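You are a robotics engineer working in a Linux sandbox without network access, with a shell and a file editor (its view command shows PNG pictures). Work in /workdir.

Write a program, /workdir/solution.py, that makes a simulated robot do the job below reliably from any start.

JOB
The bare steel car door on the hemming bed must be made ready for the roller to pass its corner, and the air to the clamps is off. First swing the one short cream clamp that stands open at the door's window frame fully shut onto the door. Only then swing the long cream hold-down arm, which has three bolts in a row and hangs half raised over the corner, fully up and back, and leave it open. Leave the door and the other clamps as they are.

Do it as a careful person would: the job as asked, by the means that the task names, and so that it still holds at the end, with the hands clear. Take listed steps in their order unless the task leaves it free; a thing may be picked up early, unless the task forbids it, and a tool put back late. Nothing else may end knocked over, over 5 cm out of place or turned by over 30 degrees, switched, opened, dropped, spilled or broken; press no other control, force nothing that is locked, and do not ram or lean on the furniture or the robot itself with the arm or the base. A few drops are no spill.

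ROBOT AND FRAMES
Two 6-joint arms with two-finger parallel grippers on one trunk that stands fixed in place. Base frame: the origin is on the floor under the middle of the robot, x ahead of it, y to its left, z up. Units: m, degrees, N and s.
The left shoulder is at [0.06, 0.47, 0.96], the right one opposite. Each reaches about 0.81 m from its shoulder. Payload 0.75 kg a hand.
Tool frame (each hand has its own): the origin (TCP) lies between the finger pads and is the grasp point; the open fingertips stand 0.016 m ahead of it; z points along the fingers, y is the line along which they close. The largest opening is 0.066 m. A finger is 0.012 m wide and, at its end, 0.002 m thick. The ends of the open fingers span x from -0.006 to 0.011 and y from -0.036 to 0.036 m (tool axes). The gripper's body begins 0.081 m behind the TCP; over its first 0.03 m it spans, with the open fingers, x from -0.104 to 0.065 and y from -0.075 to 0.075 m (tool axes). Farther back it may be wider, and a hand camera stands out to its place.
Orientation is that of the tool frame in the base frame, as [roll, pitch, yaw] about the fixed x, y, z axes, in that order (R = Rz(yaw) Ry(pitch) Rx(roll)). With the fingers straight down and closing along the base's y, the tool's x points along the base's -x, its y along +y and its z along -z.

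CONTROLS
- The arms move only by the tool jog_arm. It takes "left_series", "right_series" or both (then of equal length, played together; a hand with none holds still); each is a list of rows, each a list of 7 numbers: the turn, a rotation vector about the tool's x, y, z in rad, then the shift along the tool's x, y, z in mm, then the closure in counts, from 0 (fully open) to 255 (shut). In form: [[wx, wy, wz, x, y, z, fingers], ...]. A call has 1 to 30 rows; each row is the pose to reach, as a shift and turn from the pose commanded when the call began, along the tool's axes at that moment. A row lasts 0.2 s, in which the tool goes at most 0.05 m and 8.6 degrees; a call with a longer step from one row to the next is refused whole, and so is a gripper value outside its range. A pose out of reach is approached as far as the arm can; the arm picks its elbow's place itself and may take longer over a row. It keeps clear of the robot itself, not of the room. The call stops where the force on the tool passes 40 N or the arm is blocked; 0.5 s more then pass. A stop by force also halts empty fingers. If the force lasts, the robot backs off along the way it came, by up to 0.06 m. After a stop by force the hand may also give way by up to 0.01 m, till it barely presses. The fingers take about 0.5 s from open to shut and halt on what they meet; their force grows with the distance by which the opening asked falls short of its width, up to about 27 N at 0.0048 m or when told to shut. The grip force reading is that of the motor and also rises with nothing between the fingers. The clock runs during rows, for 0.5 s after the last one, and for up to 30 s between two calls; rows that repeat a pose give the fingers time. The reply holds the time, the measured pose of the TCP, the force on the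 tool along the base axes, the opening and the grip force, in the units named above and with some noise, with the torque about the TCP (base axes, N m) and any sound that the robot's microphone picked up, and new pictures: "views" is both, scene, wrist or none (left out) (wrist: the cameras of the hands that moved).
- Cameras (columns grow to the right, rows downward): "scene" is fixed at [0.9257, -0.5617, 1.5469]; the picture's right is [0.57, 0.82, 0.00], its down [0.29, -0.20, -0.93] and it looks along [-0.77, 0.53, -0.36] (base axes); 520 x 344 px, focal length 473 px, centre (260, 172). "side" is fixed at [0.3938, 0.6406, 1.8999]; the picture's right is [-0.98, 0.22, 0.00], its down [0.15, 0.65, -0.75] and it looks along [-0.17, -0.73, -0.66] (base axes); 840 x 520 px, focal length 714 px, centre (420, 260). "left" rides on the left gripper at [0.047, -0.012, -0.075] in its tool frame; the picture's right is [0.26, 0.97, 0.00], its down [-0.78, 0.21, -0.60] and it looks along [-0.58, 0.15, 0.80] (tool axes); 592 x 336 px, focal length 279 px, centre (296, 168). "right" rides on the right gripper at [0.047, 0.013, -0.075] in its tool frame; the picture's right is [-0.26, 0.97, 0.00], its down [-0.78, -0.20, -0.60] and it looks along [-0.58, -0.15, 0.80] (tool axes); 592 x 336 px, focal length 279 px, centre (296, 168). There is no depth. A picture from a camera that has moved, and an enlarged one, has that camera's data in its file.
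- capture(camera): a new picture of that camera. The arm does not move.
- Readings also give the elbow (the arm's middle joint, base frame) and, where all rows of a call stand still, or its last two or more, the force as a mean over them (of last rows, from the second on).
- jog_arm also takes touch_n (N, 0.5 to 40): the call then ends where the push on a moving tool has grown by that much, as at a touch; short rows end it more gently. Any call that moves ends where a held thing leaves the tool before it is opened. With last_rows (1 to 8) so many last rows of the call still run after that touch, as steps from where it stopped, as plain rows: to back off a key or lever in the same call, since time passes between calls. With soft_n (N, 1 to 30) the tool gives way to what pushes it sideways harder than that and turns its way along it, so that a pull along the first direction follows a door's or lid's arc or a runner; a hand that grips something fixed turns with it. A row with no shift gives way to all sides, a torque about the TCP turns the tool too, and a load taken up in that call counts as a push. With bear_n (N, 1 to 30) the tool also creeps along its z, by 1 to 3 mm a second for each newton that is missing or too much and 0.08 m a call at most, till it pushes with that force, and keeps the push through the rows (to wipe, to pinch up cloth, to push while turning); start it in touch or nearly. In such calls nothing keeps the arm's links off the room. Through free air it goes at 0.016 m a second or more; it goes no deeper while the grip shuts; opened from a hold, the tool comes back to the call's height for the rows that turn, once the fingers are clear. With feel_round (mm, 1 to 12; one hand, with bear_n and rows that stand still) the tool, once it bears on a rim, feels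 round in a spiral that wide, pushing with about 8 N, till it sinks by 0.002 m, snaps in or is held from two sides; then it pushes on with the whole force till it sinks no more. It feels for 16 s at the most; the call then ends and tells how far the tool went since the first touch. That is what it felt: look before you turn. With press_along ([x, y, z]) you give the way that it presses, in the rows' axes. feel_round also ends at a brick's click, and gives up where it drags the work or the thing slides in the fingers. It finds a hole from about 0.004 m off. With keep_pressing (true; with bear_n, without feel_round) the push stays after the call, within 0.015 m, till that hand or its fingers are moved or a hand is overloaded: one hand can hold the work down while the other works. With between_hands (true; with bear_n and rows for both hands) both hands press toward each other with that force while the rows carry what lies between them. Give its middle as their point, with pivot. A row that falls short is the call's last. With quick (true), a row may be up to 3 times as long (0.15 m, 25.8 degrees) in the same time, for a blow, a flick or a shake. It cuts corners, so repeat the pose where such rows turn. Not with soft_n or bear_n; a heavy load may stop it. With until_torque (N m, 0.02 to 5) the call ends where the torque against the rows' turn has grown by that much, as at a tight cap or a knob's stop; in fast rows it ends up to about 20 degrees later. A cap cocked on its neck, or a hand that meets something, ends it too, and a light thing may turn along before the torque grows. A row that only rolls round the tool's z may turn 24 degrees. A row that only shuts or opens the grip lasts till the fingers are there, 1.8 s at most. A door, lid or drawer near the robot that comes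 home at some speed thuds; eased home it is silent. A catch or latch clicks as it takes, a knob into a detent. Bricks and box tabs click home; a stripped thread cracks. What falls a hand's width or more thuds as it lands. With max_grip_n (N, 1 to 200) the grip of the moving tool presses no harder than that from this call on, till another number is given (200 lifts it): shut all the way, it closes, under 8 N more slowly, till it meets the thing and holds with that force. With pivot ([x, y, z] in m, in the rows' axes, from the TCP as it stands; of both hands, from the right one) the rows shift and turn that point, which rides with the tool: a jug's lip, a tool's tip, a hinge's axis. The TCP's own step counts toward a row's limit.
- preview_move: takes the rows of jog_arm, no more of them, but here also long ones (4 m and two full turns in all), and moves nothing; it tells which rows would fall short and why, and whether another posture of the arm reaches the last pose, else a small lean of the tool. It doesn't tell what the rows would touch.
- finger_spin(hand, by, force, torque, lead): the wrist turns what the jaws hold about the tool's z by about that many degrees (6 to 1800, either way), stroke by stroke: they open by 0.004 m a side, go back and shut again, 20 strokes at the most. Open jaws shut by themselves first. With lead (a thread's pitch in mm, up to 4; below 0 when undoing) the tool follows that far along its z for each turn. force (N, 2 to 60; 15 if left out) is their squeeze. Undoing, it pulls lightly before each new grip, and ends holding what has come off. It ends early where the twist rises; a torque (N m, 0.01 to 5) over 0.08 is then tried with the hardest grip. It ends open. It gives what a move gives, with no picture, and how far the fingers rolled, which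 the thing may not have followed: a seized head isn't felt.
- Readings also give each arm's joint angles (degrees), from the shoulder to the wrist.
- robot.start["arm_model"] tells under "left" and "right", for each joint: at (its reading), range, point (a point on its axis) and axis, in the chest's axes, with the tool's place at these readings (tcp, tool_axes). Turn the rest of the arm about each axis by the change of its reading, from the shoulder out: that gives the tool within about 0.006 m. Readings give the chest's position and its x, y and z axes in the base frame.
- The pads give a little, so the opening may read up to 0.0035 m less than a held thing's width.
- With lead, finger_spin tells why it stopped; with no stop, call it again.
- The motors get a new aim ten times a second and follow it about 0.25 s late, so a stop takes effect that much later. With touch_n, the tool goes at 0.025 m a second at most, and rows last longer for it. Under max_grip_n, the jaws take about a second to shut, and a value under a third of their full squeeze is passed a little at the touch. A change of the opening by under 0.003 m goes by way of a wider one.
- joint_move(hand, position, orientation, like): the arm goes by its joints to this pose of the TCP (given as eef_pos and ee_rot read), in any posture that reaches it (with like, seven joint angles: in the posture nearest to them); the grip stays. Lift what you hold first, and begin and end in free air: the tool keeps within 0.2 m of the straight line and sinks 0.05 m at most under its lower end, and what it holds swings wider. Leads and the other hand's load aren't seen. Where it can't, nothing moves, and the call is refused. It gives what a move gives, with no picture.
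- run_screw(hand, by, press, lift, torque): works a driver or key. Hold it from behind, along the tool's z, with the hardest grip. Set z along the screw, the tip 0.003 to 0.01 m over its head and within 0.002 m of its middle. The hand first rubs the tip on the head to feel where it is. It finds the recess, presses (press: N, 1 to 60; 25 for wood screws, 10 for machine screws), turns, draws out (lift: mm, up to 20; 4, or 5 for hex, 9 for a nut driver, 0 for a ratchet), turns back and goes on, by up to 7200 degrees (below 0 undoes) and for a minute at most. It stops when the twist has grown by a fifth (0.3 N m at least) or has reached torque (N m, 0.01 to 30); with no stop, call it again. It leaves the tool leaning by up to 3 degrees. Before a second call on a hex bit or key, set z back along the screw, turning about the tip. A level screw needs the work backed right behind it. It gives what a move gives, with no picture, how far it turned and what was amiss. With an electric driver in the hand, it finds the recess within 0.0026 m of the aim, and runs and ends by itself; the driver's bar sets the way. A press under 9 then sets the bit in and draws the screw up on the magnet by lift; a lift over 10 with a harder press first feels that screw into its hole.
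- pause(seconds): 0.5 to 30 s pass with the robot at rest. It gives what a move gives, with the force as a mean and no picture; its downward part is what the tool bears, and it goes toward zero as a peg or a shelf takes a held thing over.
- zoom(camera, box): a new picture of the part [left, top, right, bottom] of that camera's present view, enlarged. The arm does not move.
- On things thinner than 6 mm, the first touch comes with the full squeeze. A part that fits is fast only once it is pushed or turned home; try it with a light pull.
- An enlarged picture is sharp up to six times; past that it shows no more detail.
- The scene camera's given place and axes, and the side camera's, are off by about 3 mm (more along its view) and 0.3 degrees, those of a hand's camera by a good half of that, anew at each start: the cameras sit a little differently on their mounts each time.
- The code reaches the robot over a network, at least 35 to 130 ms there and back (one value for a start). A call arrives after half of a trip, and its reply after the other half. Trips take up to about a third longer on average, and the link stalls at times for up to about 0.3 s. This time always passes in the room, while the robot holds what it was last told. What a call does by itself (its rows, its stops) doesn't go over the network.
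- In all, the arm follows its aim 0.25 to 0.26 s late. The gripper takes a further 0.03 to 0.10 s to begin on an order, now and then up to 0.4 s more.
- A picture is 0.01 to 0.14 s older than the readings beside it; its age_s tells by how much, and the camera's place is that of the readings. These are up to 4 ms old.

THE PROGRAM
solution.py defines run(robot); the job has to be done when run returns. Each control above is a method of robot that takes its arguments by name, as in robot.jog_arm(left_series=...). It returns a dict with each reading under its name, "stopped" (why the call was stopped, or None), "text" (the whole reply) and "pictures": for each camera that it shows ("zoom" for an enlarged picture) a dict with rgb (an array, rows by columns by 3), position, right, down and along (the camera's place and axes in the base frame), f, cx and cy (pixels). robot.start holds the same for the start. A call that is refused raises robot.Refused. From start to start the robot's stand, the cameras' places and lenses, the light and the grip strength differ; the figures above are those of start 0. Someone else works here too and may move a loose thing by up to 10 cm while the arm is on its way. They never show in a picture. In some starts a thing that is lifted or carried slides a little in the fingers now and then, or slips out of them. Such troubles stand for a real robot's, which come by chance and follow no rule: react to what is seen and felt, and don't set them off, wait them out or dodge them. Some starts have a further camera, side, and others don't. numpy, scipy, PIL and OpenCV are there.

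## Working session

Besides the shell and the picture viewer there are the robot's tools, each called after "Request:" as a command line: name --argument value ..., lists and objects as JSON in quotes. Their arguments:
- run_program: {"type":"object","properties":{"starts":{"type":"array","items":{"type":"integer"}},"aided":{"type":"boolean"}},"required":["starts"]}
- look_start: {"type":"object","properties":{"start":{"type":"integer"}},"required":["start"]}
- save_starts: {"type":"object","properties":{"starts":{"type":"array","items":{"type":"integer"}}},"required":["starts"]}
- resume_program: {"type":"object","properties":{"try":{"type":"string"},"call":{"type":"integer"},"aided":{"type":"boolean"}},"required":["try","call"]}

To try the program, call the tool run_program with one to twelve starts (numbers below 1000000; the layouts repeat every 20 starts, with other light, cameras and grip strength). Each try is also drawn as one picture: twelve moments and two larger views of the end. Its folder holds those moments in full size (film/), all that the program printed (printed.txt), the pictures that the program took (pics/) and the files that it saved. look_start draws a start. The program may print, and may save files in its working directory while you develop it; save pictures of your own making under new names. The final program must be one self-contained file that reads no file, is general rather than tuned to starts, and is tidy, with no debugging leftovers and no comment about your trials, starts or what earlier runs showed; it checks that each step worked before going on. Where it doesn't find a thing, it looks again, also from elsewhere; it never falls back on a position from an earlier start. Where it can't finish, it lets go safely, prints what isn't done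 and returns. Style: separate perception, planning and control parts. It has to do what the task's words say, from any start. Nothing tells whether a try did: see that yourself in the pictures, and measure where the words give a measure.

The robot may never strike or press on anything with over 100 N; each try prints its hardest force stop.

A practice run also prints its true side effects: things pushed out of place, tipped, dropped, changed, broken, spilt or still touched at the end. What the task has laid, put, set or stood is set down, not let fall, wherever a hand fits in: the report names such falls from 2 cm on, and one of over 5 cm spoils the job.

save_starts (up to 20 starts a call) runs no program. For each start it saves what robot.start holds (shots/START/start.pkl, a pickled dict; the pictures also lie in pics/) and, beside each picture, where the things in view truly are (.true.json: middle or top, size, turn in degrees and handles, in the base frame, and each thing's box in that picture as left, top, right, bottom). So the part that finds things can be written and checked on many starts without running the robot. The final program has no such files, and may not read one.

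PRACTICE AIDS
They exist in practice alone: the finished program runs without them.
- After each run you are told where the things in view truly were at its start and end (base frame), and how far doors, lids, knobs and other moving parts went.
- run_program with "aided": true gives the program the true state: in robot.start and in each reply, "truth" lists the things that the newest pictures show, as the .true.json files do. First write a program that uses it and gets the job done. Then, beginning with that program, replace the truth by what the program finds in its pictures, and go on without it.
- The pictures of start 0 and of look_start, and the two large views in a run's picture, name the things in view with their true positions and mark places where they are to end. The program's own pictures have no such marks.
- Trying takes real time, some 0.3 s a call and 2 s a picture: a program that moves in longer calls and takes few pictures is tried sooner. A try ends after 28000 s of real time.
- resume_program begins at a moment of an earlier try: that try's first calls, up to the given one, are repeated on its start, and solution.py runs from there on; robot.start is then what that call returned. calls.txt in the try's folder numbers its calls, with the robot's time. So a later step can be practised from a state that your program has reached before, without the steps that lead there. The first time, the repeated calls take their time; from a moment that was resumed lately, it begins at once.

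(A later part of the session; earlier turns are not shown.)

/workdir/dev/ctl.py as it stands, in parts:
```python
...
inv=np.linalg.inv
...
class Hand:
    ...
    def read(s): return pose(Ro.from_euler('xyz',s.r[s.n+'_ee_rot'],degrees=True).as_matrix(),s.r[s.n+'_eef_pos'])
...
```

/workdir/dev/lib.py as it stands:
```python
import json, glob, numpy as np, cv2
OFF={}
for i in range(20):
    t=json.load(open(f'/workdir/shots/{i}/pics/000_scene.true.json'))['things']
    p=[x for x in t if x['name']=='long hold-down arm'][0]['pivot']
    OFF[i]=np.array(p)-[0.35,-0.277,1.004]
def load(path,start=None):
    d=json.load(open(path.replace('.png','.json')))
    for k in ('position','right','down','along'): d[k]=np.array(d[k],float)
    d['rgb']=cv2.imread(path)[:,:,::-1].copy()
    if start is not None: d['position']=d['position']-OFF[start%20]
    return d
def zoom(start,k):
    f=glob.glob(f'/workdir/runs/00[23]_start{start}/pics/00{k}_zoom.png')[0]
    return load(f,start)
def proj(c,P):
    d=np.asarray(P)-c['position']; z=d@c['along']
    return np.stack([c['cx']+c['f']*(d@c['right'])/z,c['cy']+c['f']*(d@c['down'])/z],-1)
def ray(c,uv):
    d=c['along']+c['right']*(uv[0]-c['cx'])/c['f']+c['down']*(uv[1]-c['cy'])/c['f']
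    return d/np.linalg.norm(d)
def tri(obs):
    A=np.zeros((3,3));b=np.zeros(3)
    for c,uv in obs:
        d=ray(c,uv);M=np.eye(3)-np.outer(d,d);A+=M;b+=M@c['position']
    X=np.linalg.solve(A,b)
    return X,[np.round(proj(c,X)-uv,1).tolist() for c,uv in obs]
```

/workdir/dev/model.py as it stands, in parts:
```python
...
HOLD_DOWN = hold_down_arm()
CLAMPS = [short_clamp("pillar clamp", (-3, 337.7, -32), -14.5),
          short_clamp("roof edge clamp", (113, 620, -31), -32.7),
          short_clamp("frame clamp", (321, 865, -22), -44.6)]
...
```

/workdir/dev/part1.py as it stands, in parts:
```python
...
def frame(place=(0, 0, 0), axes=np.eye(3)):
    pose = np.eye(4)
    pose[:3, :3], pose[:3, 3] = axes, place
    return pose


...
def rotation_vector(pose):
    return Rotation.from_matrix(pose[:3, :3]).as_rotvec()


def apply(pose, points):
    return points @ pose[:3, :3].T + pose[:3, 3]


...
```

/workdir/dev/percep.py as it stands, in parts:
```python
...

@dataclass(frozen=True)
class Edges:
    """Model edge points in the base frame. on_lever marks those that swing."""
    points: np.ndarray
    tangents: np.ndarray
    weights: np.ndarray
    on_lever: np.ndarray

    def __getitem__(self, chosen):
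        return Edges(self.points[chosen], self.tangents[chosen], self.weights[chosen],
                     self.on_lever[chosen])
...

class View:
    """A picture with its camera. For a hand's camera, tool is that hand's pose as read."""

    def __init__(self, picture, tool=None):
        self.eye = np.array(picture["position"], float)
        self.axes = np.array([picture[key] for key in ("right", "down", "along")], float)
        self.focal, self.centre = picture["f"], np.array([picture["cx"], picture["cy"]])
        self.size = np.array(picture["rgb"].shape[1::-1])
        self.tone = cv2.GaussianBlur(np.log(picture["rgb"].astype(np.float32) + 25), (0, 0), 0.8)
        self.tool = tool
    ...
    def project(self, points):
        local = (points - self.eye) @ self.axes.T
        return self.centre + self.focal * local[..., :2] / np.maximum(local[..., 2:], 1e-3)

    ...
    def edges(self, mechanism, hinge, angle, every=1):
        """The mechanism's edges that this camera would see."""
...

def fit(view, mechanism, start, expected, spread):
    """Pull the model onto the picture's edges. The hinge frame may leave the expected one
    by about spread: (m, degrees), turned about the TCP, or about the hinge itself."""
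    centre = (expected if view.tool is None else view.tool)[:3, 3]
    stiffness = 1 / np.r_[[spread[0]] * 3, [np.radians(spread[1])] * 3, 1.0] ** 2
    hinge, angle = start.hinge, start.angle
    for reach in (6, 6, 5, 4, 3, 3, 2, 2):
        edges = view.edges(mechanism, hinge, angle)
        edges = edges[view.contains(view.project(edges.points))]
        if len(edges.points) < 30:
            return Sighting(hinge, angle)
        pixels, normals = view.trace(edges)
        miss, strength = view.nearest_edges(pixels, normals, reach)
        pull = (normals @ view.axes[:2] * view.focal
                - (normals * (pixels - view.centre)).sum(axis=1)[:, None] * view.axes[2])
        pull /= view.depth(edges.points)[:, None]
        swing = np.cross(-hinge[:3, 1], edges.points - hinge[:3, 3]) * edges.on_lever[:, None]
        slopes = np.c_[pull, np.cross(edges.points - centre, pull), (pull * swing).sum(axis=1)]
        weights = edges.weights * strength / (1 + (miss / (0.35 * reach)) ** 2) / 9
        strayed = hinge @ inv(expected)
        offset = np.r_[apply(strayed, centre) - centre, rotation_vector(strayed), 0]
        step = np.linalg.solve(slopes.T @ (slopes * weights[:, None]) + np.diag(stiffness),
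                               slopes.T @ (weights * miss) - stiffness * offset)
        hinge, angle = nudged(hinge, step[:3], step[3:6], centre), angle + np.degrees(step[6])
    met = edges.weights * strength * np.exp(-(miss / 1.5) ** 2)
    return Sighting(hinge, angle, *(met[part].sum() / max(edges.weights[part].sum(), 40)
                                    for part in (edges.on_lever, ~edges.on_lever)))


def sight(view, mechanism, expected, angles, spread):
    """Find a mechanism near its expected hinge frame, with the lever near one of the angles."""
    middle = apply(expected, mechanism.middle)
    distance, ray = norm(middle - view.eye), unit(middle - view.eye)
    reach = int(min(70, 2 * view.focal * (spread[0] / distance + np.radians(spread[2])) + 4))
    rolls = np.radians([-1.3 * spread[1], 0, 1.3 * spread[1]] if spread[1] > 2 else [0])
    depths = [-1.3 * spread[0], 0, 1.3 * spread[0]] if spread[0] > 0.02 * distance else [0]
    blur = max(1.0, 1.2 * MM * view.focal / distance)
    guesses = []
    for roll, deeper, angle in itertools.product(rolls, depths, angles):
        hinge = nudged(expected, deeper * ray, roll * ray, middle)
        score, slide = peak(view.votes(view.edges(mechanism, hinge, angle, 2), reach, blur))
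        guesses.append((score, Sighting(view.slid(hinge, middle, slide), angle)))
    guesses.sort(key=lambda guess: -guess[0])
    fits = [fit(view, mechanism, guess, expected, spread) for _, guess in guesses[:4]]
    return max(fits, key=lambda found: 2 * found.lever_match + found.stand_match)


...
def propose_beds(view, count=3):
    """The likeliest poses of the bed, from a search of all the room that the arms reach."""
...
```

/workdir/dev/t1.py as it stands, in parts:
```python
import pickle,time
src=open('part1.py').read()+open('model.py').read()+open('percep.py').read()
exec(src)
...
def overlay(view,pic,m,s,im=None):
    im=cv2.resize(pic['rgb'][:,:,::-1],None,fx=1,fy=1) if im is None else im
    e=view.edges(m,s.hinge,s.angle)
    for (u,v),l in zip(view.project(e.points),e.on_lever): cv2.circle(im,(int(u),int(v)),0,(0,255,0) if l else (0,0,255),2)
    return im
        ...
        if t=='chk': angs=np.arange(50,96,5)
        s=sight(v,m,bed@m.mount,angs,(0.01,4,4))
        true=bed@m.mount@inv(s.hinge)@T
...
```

```bash
cd /workdir/dev; python3 t1.py
```

```text
6 over ang 101.5 m 0.60 0.60 dp [  4.   -6.7 -13.1] dr [-1.5  0.2 -1.4] tool dp [ 0.3 -5.7 14.1] [ 1.9 -0.2  0.6] 0.7s
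6 look ang 101.4 m 0.58 0.59 dp [ 5.4 -7.2 -7.3] dr [-1.3  0.6 -1.3] tool dp [-3.3 -5.7  9.5] [1.8 0.2 0.6] 0.8s
6 pre ang 101.4 m 0.64 0.57 dp [ 4.4 -6.1 -7.6] dr [-0.8  1.  -1.2] tool dp [-0.5 -4.9  9.5] [1.6 0.8 0.4] 0.4s
6 check ang -2.0 m 0.47 0.54 dp [ 1.9 -5.5 -8.2] dr [-2.4 -0.3 -1.8] tool dp [-1.1 -5.1  8.6] [ 2.6 -0.9  1.2] 0.7s
6 r1 ang 56.7 m 0.56 0.51 dp [ 6.2 -6.4  2.1] dr [-2.7 -1.2  3.6] tool dp [-6.3 -6.5  1.3] [ 0.6 -1.3 -4.4] 0.4s
6 r2 ang 56.9 m 0.50 0.00 dp [ 3.8 -4.8  1.5] dr [-3.2 -2.5  1. ] tool dp [-0.7 -4.8  4. ] [ 1.5 -2.7 -2.8] 0.4s
6 r3 ang 56.4 m 0.34 0.00 dp [-5.3  0.5  6.4] dr [-0.6  0.1 -0.1] tool dp [-3.3 -2.9 -7.1] [ 0.3  0.1 -0.6] 0.4s
1 r1 ang 57.3 m 0.59 0.32 dp [2.4 2.8 1.7] dr [-0.5 -1.3  1. ] tool dp [-2.9  2.8 -0.5] [ 0.1 -1.3 -1.1] 0.5s
1 r2 ang 56.9 m 0.63 0.00 dp [ 3.3 -2.4  3.2] dr [-2.  -0.2  1.7] tool dp [-3.7 -3.5  1.1] [ 0.5 -1.  -2.3] 0.4s
1 g ang 57.8 m 0.32 0.00 dp [ 8.1 -3.6 -2. ] dr [-1.7 -2.2  1.6] tool dp [-0.1 -1.8  8.9] [ 0.3 -2.8 -1.6] 0.4s
1 open ang 97.5 m 0.39 0.00 dp [ 4.  -4.8  1.3] dr [-2.  -2.9  0.9] tool dp [-3.7 -4.3  3. ] [-0.5 -2.8 -2.3] 0.4s
1 back ang 97.4 m 0.58 0.00 dp [ 4.2 -4.4  1.4] dr [-2.1 -1.3  0.6] tool dp [-3.7 -3.9  3.2] [ 0.1 -1.2 -2.2] 0.4s
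1 chk ang 97.0 m 0.45 0.59 dp [ 4.9 -0.7 -0.8] dr [-1.4 -1.3  2.1] tool dp [-4.  -0.7  2.9] [ 0.3 -1.3 -2.5] 0.9s
```

View /tmp/a.png

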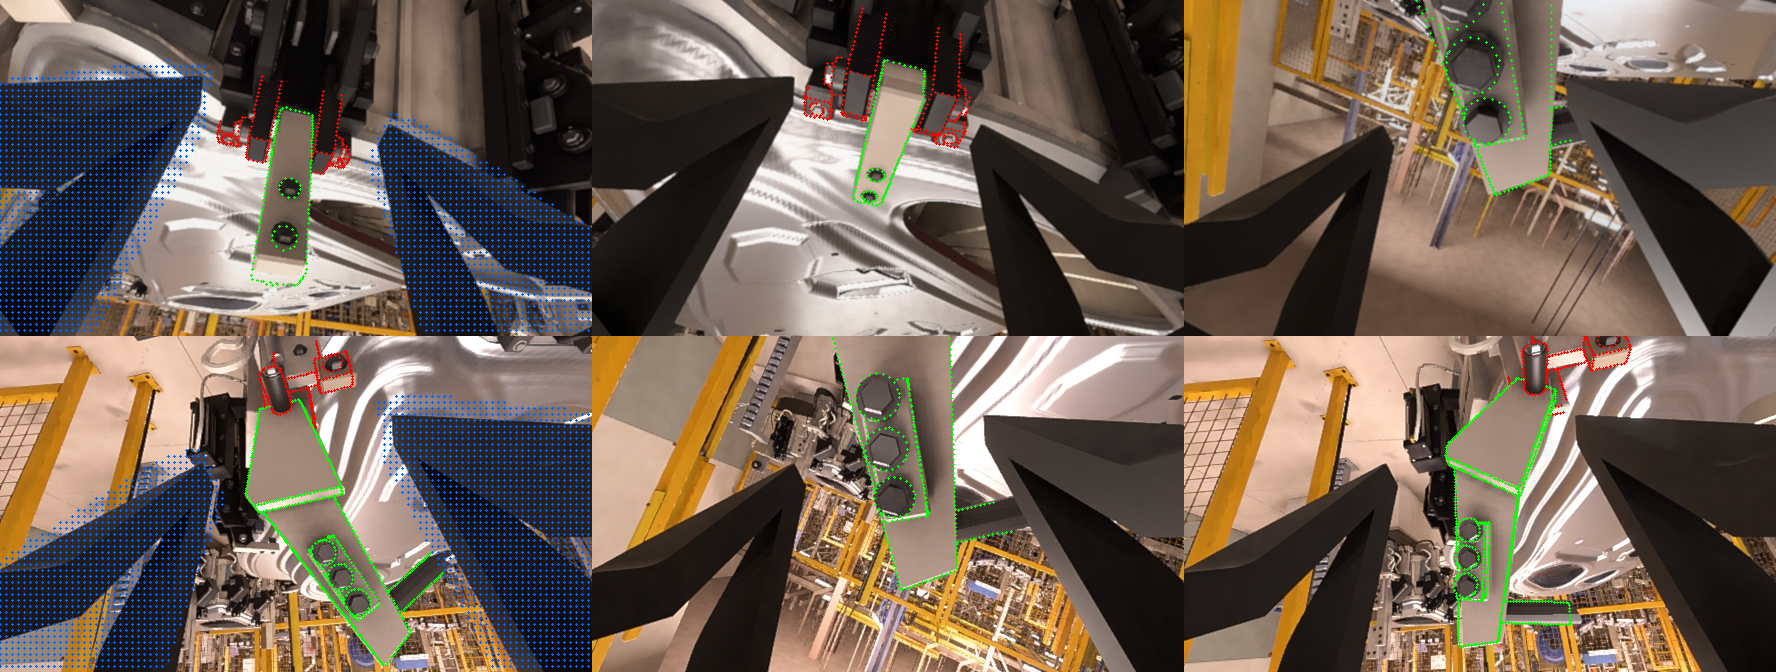

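```bash
cd /workdir/dev; python3 - <<'E'
s=open('percep.py').read()
s=s.replace('''class View:
''','''@dataclass(frozen=True)
class Doubt:
    """How far a hinge frame may lie from where it is expected: in place, tilt and heading."""
    place: float
    tilt: float
    heading: float


class View:
''',1)
s=s.replace('''def fit(view, mechanism, start, expected, spread):
    """Pull the model onto the picture's edges. The hinge frame may leave the expected one
    by about spread: (m, degrees), turned about the TCP, or about the hinge itself."""
    centre = (expected if view.tool is None else view.tool)[:3, 3]
    stiffness = 1 / np.r_[[spread[0]] * 3, [np.radians(spread[1])] * 3, 1.0] ** 2
''','''def fit(view, mechanism, start, expected, doubt):
    """Pull the model onto the picture's edges, against a spring to the expected hinge frame."""
    centre = (expected if view.tool is None else view.tool)[:3, 3]
    stiffness = 1 / np.r_[[doubt.place] * 3, np.radians([doubt.tilt, doubt.tilt, doubt.heading]), 1] ** 2
''')
s=s.replace('def sight(view, mechanism, expected, angles, spread):','def sight(view, mechanism, expected, angles, doubt):')
s=s.replace('(spread[0] / distance + np.radians(spread[2]))','(doubt.place / distance + np.radians(doubt.tilt))')
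s=s.replace('[-1.3 * spread[1], 0, 1.3 * spread[1]] if spread[1] > 2 else [0]','[-1.3 * doubt.tilt, 0, 1.3 * doubt.tilt] if doubt.tilt > 2 else [0]')
s=s.replace('[-1.3 * spread[0], 0, 1.3 * spread[0]] if spread[0] > 0.02 * distance else [0]','[-1.3 * doubt.place, 0, 1.3 * doubt.place]')
s=s.replace('guess, expected, spread)','guess, expected, doubt)')
open('percep.py','w').write(s)
t=open('t1.py').read().replace('(0.01,4,4)','Doubt(0.01,4,4)')
open('t1.py','w').write(t)
E
cat > t3.py <<'E'
from t1 import *
from lib import zoom
from multiprocessing import Pool
cv2.setNumThreads(1)
def one(st):
    s=pickle.load(open(f'../shots/{st}/start.pkl','rb'))
    out=[];ims=[]
    for cam,ks in(('scene',(1,2)),('side',(3,4))):
        B=propose_beds(View(s['pictures'][cam]))
        true=frame(np.array([0.35,-0.277,1.004])+OFF[st])
        bed=B[0][1]
        out.append(f"{st} {cam} bed {B[0][0]:.1f} {B[1][0]:.1f} err {(bed[:3,3]-true[:3,3])*1000} yaw {np.degrees(rotation_vector(bed))[2]:.0f}")
        for k,m,angs in((ks[0],CLAMPS[0],(0,25,50,75,100)),(ks[1],HOLD_DOWN,HOLD_DOWN.likely_angles)):
            try: p=zoom(st,k)
            except Exception as e: continue
            p['position']=p['position']+OFF[st]
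            v=View(p); r=sight(v,m,bed@m.mount,angs,Doubt(0.015,0.4,3))
            H=true@m.mount
            out.append(f"    {m.name[:6]} f {p['f']:.0f} ang {r.angle:.1f} m {r.lever_match:.2f} {r.stand_match:.2f} err {(r.hinge[:3,3]-H[:3,3])*1000} {np.degrees(rotation_vector(r.hinge@inv(H)))}")
            ims.append(cv2.resize(overlay(v,p,m,r),(390,258)))
    return out,ims
with Pool(2) as p:
    allims=[]
    for o,ims in p.imap(one,[0,2,3,5,6,7,11,12,15,16,17,18]):
        print('\n'.join(o),flush=True); allims.append(ims)
pickle.dump(allims,open('/tmp/ims.pkl','wb'))
E
python3 t3.py
```

```text
0 scene bed 47.0 46.7 err [ 8.1 -7.4 10.2] yaw 0
    pillar f 2084 ang 101.0 m 0.45 0.47 err [ 24.6 -19.6  23.9] [0.  0.  0.7]
    long h f 774 ang 56.3 m 0.68 0.66 err [3.7 3.2 3.3] [0.  0.1 0. ]
0 side bed 40.1 28.2 err [ 4.1  0.6 -4.7] yaw 0
    pillar f 3346 ang 99.9 m 0.61 0.38 err [2.4 7.6 8.2] [-0.2 -0.   0.1]
    long h f 1857 ang 56.3 m 0.62 0.62 err [ 1.6  1.1 -4.5] [-0.   0.1  0.1]
2 scene bed 42.5 37.3 err [-4.6  1.1 -1. ] yaw 0
    pillar f 1625 ang 99.6 m 0.51 0.50 err [ 2.4 -2.9  2.7] [ 0.  -0.  -0.3]
    long h f 757 ang 58.2 m 0.39 0.54 err [-12.2   4.8  -4. ] [-0.1 -0.1  0.4]
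2 side bed 66.2 53.5 err [-11.  -11.    6.5] yaw 0
    pillar f 3093 ang 100.0 m 0.65 0.45 err [-12.5 -12.6  11.4] [ 0.  -0.1  0.7]
    long h f 1500 ang 55.1 m 0.38 0.51 err [-1.9  2.1 -3. ] [-0.  -0.1  0.6]
3 scene bed 51.3 51.2 err [-10.3  -0.9  -9.1] yaw 0
    pillar f 2052 ang 99.6 m 0.50 0.44 err [ 4.  -6.3  2. ] [ 0.  -0.  -0.5]
    long h f 837 ang 53.4 m 0.30 0.57 err [-12.8  -3.5  -6.6] [-0.  -0.  -0.2]
3 side bed 70.4 66.3 err [-4.3 -2.1 -5.4] yaw 0
    pillar f 3704 ang 100.1 m 0.53 0.43 err [-21.  -18.5  14.4] [ 0.2 -0.1  1. ]
    long h f 1498 ang 53.3 m 0.24 0.56 err [-3.9 -2.  -5.8] [-0.  -0.1  0.1]
5 scene bed 55.0 46.8 err [-6.5 -5.8  1.8] yaw 0
    pillar f 2139 ang 99.9 m 0.46 0.43 err [-5.  -1.4 -0.7] [-0.  -0.  -0.7]
    long h f 797 ang 55.6 m 0.69 0.69 err [-3.7 -3.2  1.5] [0.  0.1 0.3]
5 side bed 45.1 24.7 err [ 6.   1.4 10.1] yaw 0
    pillar f 4512 ang 100.0 m 0.52 0.37 err [13.7 15.5 36. ] [-0.2 -0.1 -0.3]
    long h f 2279 ang 54.7 m 0.49 0.44 err [ 3.6 -0.5  6.7] [0.  0.1 0.3]
6 scene bed 48.4 29.4 err [ 6.1  1.2 -1.5] yaw 0
    pillar f 1541 ang 1.0 m 0.44 0.48 err [24.9 -2.3  5.5] [ 0.  -0.  -0.2]
    long h f 792 ang 55.2 m 0.47 0.53 err [13.4  4.7 -0.4] [-0.1  0.  -0.1]
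6 side bed 42.7 20.9 err [  6.2  -1.  -10.4] yaw 0
    pillar f 2728 ang 100.0 m 0.66 0.47 err [2.4 3.7 5.1] [-0.3  0.  -0.2]
    long h f 1846 ang 56.3 m 0.61 0.68 err [ 4.  -1.7 -4.1] [-0.1  0.   0.7]
7 scene bed 46.8 30.2 err [  5.2  -6.5 -10.6] yaw 0
    pillar f 1712 ang 100.1 m 0.55 0.41 err [-1.4  0.5 -3.8] [-0.1 -0.  -0.5]
    long h f 1216 ang 58.5 m 0.39 0.60 err [ 10.5 -10.4 -13.9] [-0.   0.1  1.1]
7 side bed 44.3 18.8 err [3.6 2.7 5.2] yaw 0
    pillar f 2566 ang 99.6 m 0.48 0.40 err [10.7 13.2 22.8] [-0.3  0.1 -0.6]
    long h f 1635 ang 55.1 m 0.47 0.59 err [1.8 1.4 1.9] [-0.  -0.   0.1]
11 scene bed 29.1 22.5 err [-12.5  13.5  -3.1] yaw 0
    pillar f 2002 ang 100.2 m 0.48 0.45 err [-2.5 10.6  1.8] [ 0.1 -0.  -0.9]
    long h f 774 ang 56.6 m 0.60 0.49 err [-6.1  9.3  0.3] [ 0.   0.1 -0.3]
11 side bed 72.7 62.3 err [ 1.6  1.1 -1.5] yaw 0
    pillar f 3863 ang 100.0 m 0.69 0.40 err [-3.5 -6.8 11.2] [ 0.2 -0.1 -0. ]
    long h f 1482 ang 55.1 m 0.59 0.41 err [-3.4 -1.   3.6] [-0.   0.3 -0.5]
12 scene bed 54.1 52.5 err [-11.3  -6.3   5.9] yaw 0
    pillar f 1905 ang 100.4 m 0.51 0.60 err [-17.1 -10.7   8. ] [ 0.1 -0.   1.8]
    long h f 956 ang 57.4 m 0.40 0.31 err [-5.  10.4  0.5] [ 0.1  0.2 -0.4]
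12 side bed 60.9 26.4 err [-1.1  7.6 11.3] yaw 0
    pillar f 3572 ang 100.7 m 0.47 0.39 err [-3.   9.3 12.5] [-0.1  0.  -1.1]
    long h f 2391 ang 58.4 m 0.34 0.56 err [5.  4.3 3.4] [-0.  -0.   0.6]
15 scene bed 45.5 22.3 err [ -0.8 -17.3 -10.9] yaw 0
    pillar f 1879 ang 100.2 m 0.61 0.48 err [ 3.1  3.2 -0.4] [ 0.  -0.   0.4]
    long h f 1137 ang 56.3 m 0.69 0.64 err [-0.8 -5.1 -5.5] [-0.  -0.2 -0.1]
15 side bed 63.5 62.5 err [ -2.9 -13.3   9. ] yaw 0
    pillar f 3842 ang 100.1 m 0.60 0.37 err [ -4.6 -14.8  12.3] [0.1 0.  0.1]
    long h f 1483 ang 54.6 m 0.53 0.32 err [-5.7 -9.1  8.8] [ 0.   0.1 -1.2]
16 scene bed 46.4 20.9 err [-10.4   3.2  11.9] yaw 0
    pillar f 2137 ang 99.9 m 0.48 0.26 err [-7.  -0.7  5.4] [-0.2  0.1 -0.7]
    long h f 1241 ang 58.6 m 0.34 0.60 err [ 1.6 -9.3 -1.5] [-0.   0.   0.8]
16 side bed 76.1 49.8 err [ -3.  -21.7  16.2] yaw 0
    pillar f 3846 ang 100.1 m 0.62 0.41 err [ -3.  -27.9  23.7] [ 0.1 -0.1  0.3]
    long h f 1402 ang 55.1 m 0.64 0.37 err [ 0.4 -6.3  2.6] [-0.   0.1 -0.2]
17 scene bed 63.8 39.4 err [-19.5 -18.   13.4] yaw 0
    pillar f 2426 ang 100.4 m 0.51 0.57 err [-15.5 -18.6  12.8] [0.  0.  1.7]
    long h f 995 ang 55.1 m 0.55 0.36 err [-7.3 -6.2  5.2] [ 0.   0.1 -0.2]
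17 side bed 45.0 41.9 err [ 0.9  1.8 -0.2] yaw 0
    pillar f 3213 ang 99.5 m 0.51 0.39 err [ 8.7 11.9 21.2] [-0.3  0.  -0.3]
    long h f 1703 ang 57.5 m 0.39 0.55 err [0.9 4.6 0.6] [-0.   0.   0.3]
18 scene bed 45.1 26.0 err [-7.1 -3.  -2.8] yaw 0
    pillar f 1890 ang 98.6 m 0.46 0.42 err [ 4.4 -6.1  2.1] [-0.2  0.1 -0.3]
    long h f 858 ang 55.1 m 0.49 0.56 err [-2.1 -2.8  1.4] [-0.1  0.  -0.5]
18 side bed 69.5 67.0 err [-6.5 -7.6  0.4] yaw 0
    pillar f 3869 ang 100.1 m 0.62 0.43 err [-16.9 -15.   15.8] [ 0.2 -0.1  0.9]
    long h f 1548 ang 54.5 m 0.51 0.29 err [-11.5  -6.7   6.8] [-0.  0. -1.]
```

```bash
cd /workdir/dev; cat > t4.py <<'E'
from t1 import *
from lib import zoom
ims=[]
for st,k in((0,1),(5,3),(3,3),(12,1),(7,3),(6,1)):
    p=zoom(st,k); p['position']=p['position']+OFF[st]; v=View(p); m=CLAMPS[0]
    H=frame(np.array([0.35,-0.277,1.004])+OFF[st])@m.mount
    r=sight(v,m,H,[100],Doubt(0.004,0.4,0.5))
    print(st,r.angle,r.lever_match,r.stand_match,(r.hinge[:3,3]-H[:3,3])*1000)
    im=np.clip(255*(p['rgb'][:,:,::-1]/255.)**0.6,0,255).astype(np.uint8)
    c=v.project(apply(r.hinge,np.array([0,0,0.04]))); sc=0.085*v.focal/norm(H[:3,3]-v.eye)
    k=280/sc; M=np.array([[k,0,280-k*(c[0]-0.5)],[0,k,280-k*(c[1]-0.5)]])
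    im=cv2.warpAffine(im,M,(560,560),flags=cv2.INTER_CUBIC)
    e=v.edges(m,r.hinge,r.angle)
    for u,l in zip((v.project(e.points)-c)*k+280,e.on_lever): cv2.circle(im,(int(round(u[0])),int(round(u[1]))),1,(0,255,0) if l else (0,0,255),-1)
    ims.append(im)
cv2.imwrite('/tmp/a.png',np.vstack([np.hstack(ims[i:i+3]) for i in (0,3)]))
E
python3 t4.py; cat fit.py | head -80
```

```text
0 99.30518551304732 0.38894693770292377 0.43384620407064933 [2.8 4.8 3.5]
5 100.59306837897955 0.3545813142574337 0.39493162909653584 [ 4.5 -2.8  1.4]
3 99.43797363680008 0.43182714109922415 0.3836382258175253 [-5.  -2.8 -3.2]
12 100.67454693343345 0.4152331464049845 0.5074443537857929 [-3.6  2.9  0.2]
7 100.16936449446214 0.40661715906946605 0.44288192979346874 [ 2.  -1.   1.5]
6 98.36173537942089 0.38354854691223833 0.43184029712119854 [ 6.4  2.6 -3.8]
import sys,pickle
from lib import *; from geo import *
from scipy.optimize import least_squares
def rot(ax,deg): return Ro.from_rotvec(unit(ax)*np.radians(deg)).as_matrix()
def tf(s,R,t):
    s.v=s.v@R.T+t; s.N=s.N@R.T; s.d=s.d+s.N@t; return s
ARM=dict(kx0=3,kx1=19,k1y=50,k1z=114,k2y=-34.6,k2z=120,k3y=-45,k3z=112,k5y=-24,k5z=-9,k4y=15,k4z=-8,
 ox=46.4+22,oy=47.8-5,oz=212-8,ra=0,rb=0,rc=0,th=16,
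 t1u=0,t1v=0,t2u=0,t2v=0,m3u=0,m3v=0,m4u=0,m4v=0,
 bu0=-68,bu1=13,bv0=-11,bv1=11,bh=24,bs=27.2,bu=0,bv=0,br=9,bb=8,
 pu=0,pv=0,pn=0,qu=0,qv=0,qn=0,pr=11,
 lx=-38,lr=11, cx0=-45,cx1=-32,cy0=48,cy1=73,cz0=6,cz1=30,
 px0=20,px1=33,py0=-20,py1=30,pz=17,pbr=10,pbx=38, sx0=-30,sx1=-15,sy0=-5,sy1=48,sz=10)
T1,T2,M3,M4=map(np.array,([110.4,61.8,261.6],[107.5,94.7,235],[28.5,17.3,53.8],[34.7,-34.4,106.8]))
n0=unit(np.cross(T1-M3,T2-M4)); n0*=-np.sign(n0[0]); u0=np.array([46.4-23.3,47.8-26.2,212-167.9]); u0=unit(u0-n0*(u0@n0)); v0=np.cross(n0,u0)
F0=np.c_[u0,v0,n0]; B1=np.array([46.4,47.8,212.]); mid=(T1+T2+M3+M4)/4
o=B1-n0*((B1-mid)@n0-8); ARM['ox'],ARM['oy'],ARM['oz']=o
for k,X in(('t1',T1),('t2',T2),('m3',M3),('m4',M4),('p',[103.2,80.5,210.9]),('q',[99.9,145.6,171.9])):
    l=(np.array(X)-o)@F0; ARM[k+'u'],ARM[k+'v']=l[:2]
    if k in 'pq': ARM[k+'n']=l[2]
def box(x,y,z,name=''): return Solid([[x[0],y[0],z[0]],[x[1],y[0],z[0]],[x[1],y[1],z[0]],[x[0],y[1],z[0]]],np.array([0,0,z[1]-z[0]]),name=name)
def arm(p,ang=56):
    p={k:v/1000 for k,v in p.items()}; g=type('o',(),p)
    F=F0@Ro.from_rotvec(np.array([g.ra,g.rb,g.rc])*10).as_matrix(); o=np.array([g.ox,g.oy,g.oz])
    loc=[Solid([[g.t1u,g.t1v,0],[g.t2u,g.t2v,0],[g.m3u,g.m3v,0],[g.m4u,g.m4v,0]],np.array([0,0,-g.th]),name='main'),
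      box((g.bu0,g.bu1),(g.bv0,g.bv1),(0,g.bh),'block')]
    loc+=[cyl([g.bu-i*g.bs,g.bv,g.bh],[g.bu-i*g.bs,g.bv,g.bh+g.bb],g.br) for i in range(3)]
    loc+=[cyl([g.pu,g.pv,g.pn],[g.qu,g.qv,g.qn],g.pr)]
    S=[tf(s,F,o) for s in loc]
    S+=[Solid([[g.kx0,p[f'k{i}y'],p[f'k{i}z']] for i in(1,2,3,5,4)],np.array([g.kx1-g.kx0,0,0]))]
    S=[tf(s,rot([1,0,0],ang-56),np.zeros(3)) for s in S]
    S+=[cyl([g.kx0,0,0],[g.lx,0,0],g.lr),box((g.cx0,g.cx1),(g.cy0,g.cy1),(g.cz0,g.cz1)),box((g.px0,g.px1),(g.py0,g.py1),(-0.07,g.pz)),cyl([g.px1,0,0],[g.pbx,0,0],g.pbr),box((g.sx0,g.sx1),(g.sy0,g.sy1),(-0.05,g.sz))]
    return [tf(s,np.eye(3),np.array([0.35,-0.277,1.004])) for s in S]
CL=dict(y0=1.5,w=10,a0=-10,a1=102.6,n0=0,n1=18,pa=89,pr=9,pl=-18,b1=89,b2=58.5,br=6,bh=4,hr=12,hw=10.5,
 ci=15,co=28,fx=25.5,fz=2,ax=11.5,az=16.5,bx=-14.5,bz=16.5,dx=-27,dz=-30,sr=10,so=37,tr=5.5,to=43,
 sx=43.4,sy=51,sz=-19,sa=9,sb=9,sc=9,sd=9,ur=5.5,uh=3,sl=-40)
def clamp(p,ang=100):
    p={k:v/1000 for k,v in p.items()}; g=type('o',(),p)
    S=[box((g.a0,g.a1),(-g.w,g.w),(g.n0,g.n1)),cyl([g.pa,0,g.n0],[g.pa,0,g.pl],g.pr)]+[cyl([b,0,g.n1],[b,0,g.n1+g.bh],g.br) for b in(g.b1,g.b2)]
    S+=[cyl([0,-g.hw,0],[0,g.hw,0],g.hr,14)]
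    S=[tf(s,rot([0,-1,0],ang),np.zeros(3)) for s in S]
    for s in(-1,1):
        S+=[Solid([[x,s*g.ci,z] for x,z in((g.fx,-.04),(g.fx,g.fz),(g.ax,g.az),(g.bx,g.bz),(g.dx,-0.04))],np.array([0,s*(g.co-g.ci),0])),
          cyl([0,s*g.co,0],[0,s*g.so,0],g.sr),cyl([0,s*g.so,0],[0,s*g.to,0],g.tr),
          box((g.sx-g.sa,g.sx+g.sb),(s*(g.sy-g.sc),s*(g.sy+g.sd)),(-0.04,g.sz)),cyl([g.sx,s*g.sy,g.sz],[g.sx,s*g.sy,g.sz+g.uh],g.ur)]
    R=rot([0,0,1],-14.45+p.get('yaw',0)*1000)
    return [tf(s,R,np.array([0.347,0.06,0.972])+R@[0,g.y0,0]) for s in S]
CL['yaw']=0; CL['dx']=-30
def cam(c,p):
    R=Ro.from_rotvec(p[3:]).as_matrix()
    return dict(c,position=c['position']+p[:3],right=R@c['right'],down=R@c['down'],along=R@c['along'])
def normals(c,P,T):
    uv=proj(c,P); t=proj(c,P+T*1e-4)-uv; t/=np.linalg.norm(t,axis=1)[:,None]+1e-12
    return uv,t[:,::-1]*[1,-1]
def draw(c,solids,col=(0,255,0),im=None):
    im=c['rgb'][:,:,::-1].copy() if im is None else im
    P,T=points(solids,samples(solids,c['position'],0.002))
    for u,v in proj(c,P):
        if 0<=u<im.shape[1] and 0<=v<im.shape[0]: im[int(v),int(u)]=col; im[int(v),max(0,int(u)-1)]=col
    return im
def run(build,par,ks,tag):
    cams=[zoom(s,k) for s in(0,2,3,5,6,7,11,12,15,16,17,18) for k in ks]
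    imgs=[prep(c['rgb'],1.0) for c in cams]; keys=list(par); x0=np.array([par[k] for k in keys],float); x=x0.copy()
    CP=np.zeros((len(cams),6)); sol=build(par)
    for i,(c,img) in enumerate(zip(cams,imgs)):
        P,T=points(sol,samples(sol,c['position'],0.003)); uv,n=normals(c,P,T)
        gx,gy=cv2.Sobel(cv2.GaussianBlur(img.mean(2),(0,0),1.5),-1,1,0),cv2.Sobel(cv2.GaussianBlur(img.mean(2),(0,0),1.5),-1,0,1)
        best=(-1,)
        for du in range(-30,31,2):
            for dv in range(-30,31,2):
                q=np.clip((uv+[du,dv]).astype(int),0,[img.shape[1]-1,img.shape[0]-1]); g=np.abs(gx[q[:,1],q[:,0]]*n[:,0]+gy[q[:,1],q[:,0]]*n[:,1])
                s=(g/(g+.3)).mean()
                if s>best[0]: best=(s,du,dv)
        CP[i,3:]=(-best[1]*c['down']+best[2]*c['right'])/c['f']
    for R in(7,7,6,6,5,5,4,4,3,3,3):
        sol=build(dict(zip(keys,x))); sols=[build(dict(zip(keys,x+0.05*np.eye(len(x))[j]))) for j in range(len(x))]
        n=len(x)+CP.size; H=np.zeros((n,n)); b=np.zeros(n); errs=[]
        for i,(c0,img) in enumerate(zip(cams,imgs)):
            c=cam(c0,CP[i]); S=samples(sol,c['position'],0.003); P,T=points(sol,S); uv,nr=normals(c,P,T)
            d,w=search(img,uv,nr,R); w=w*np.where(S[:,4],1,.3)/(1+(d/(R*.35))**2)
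```

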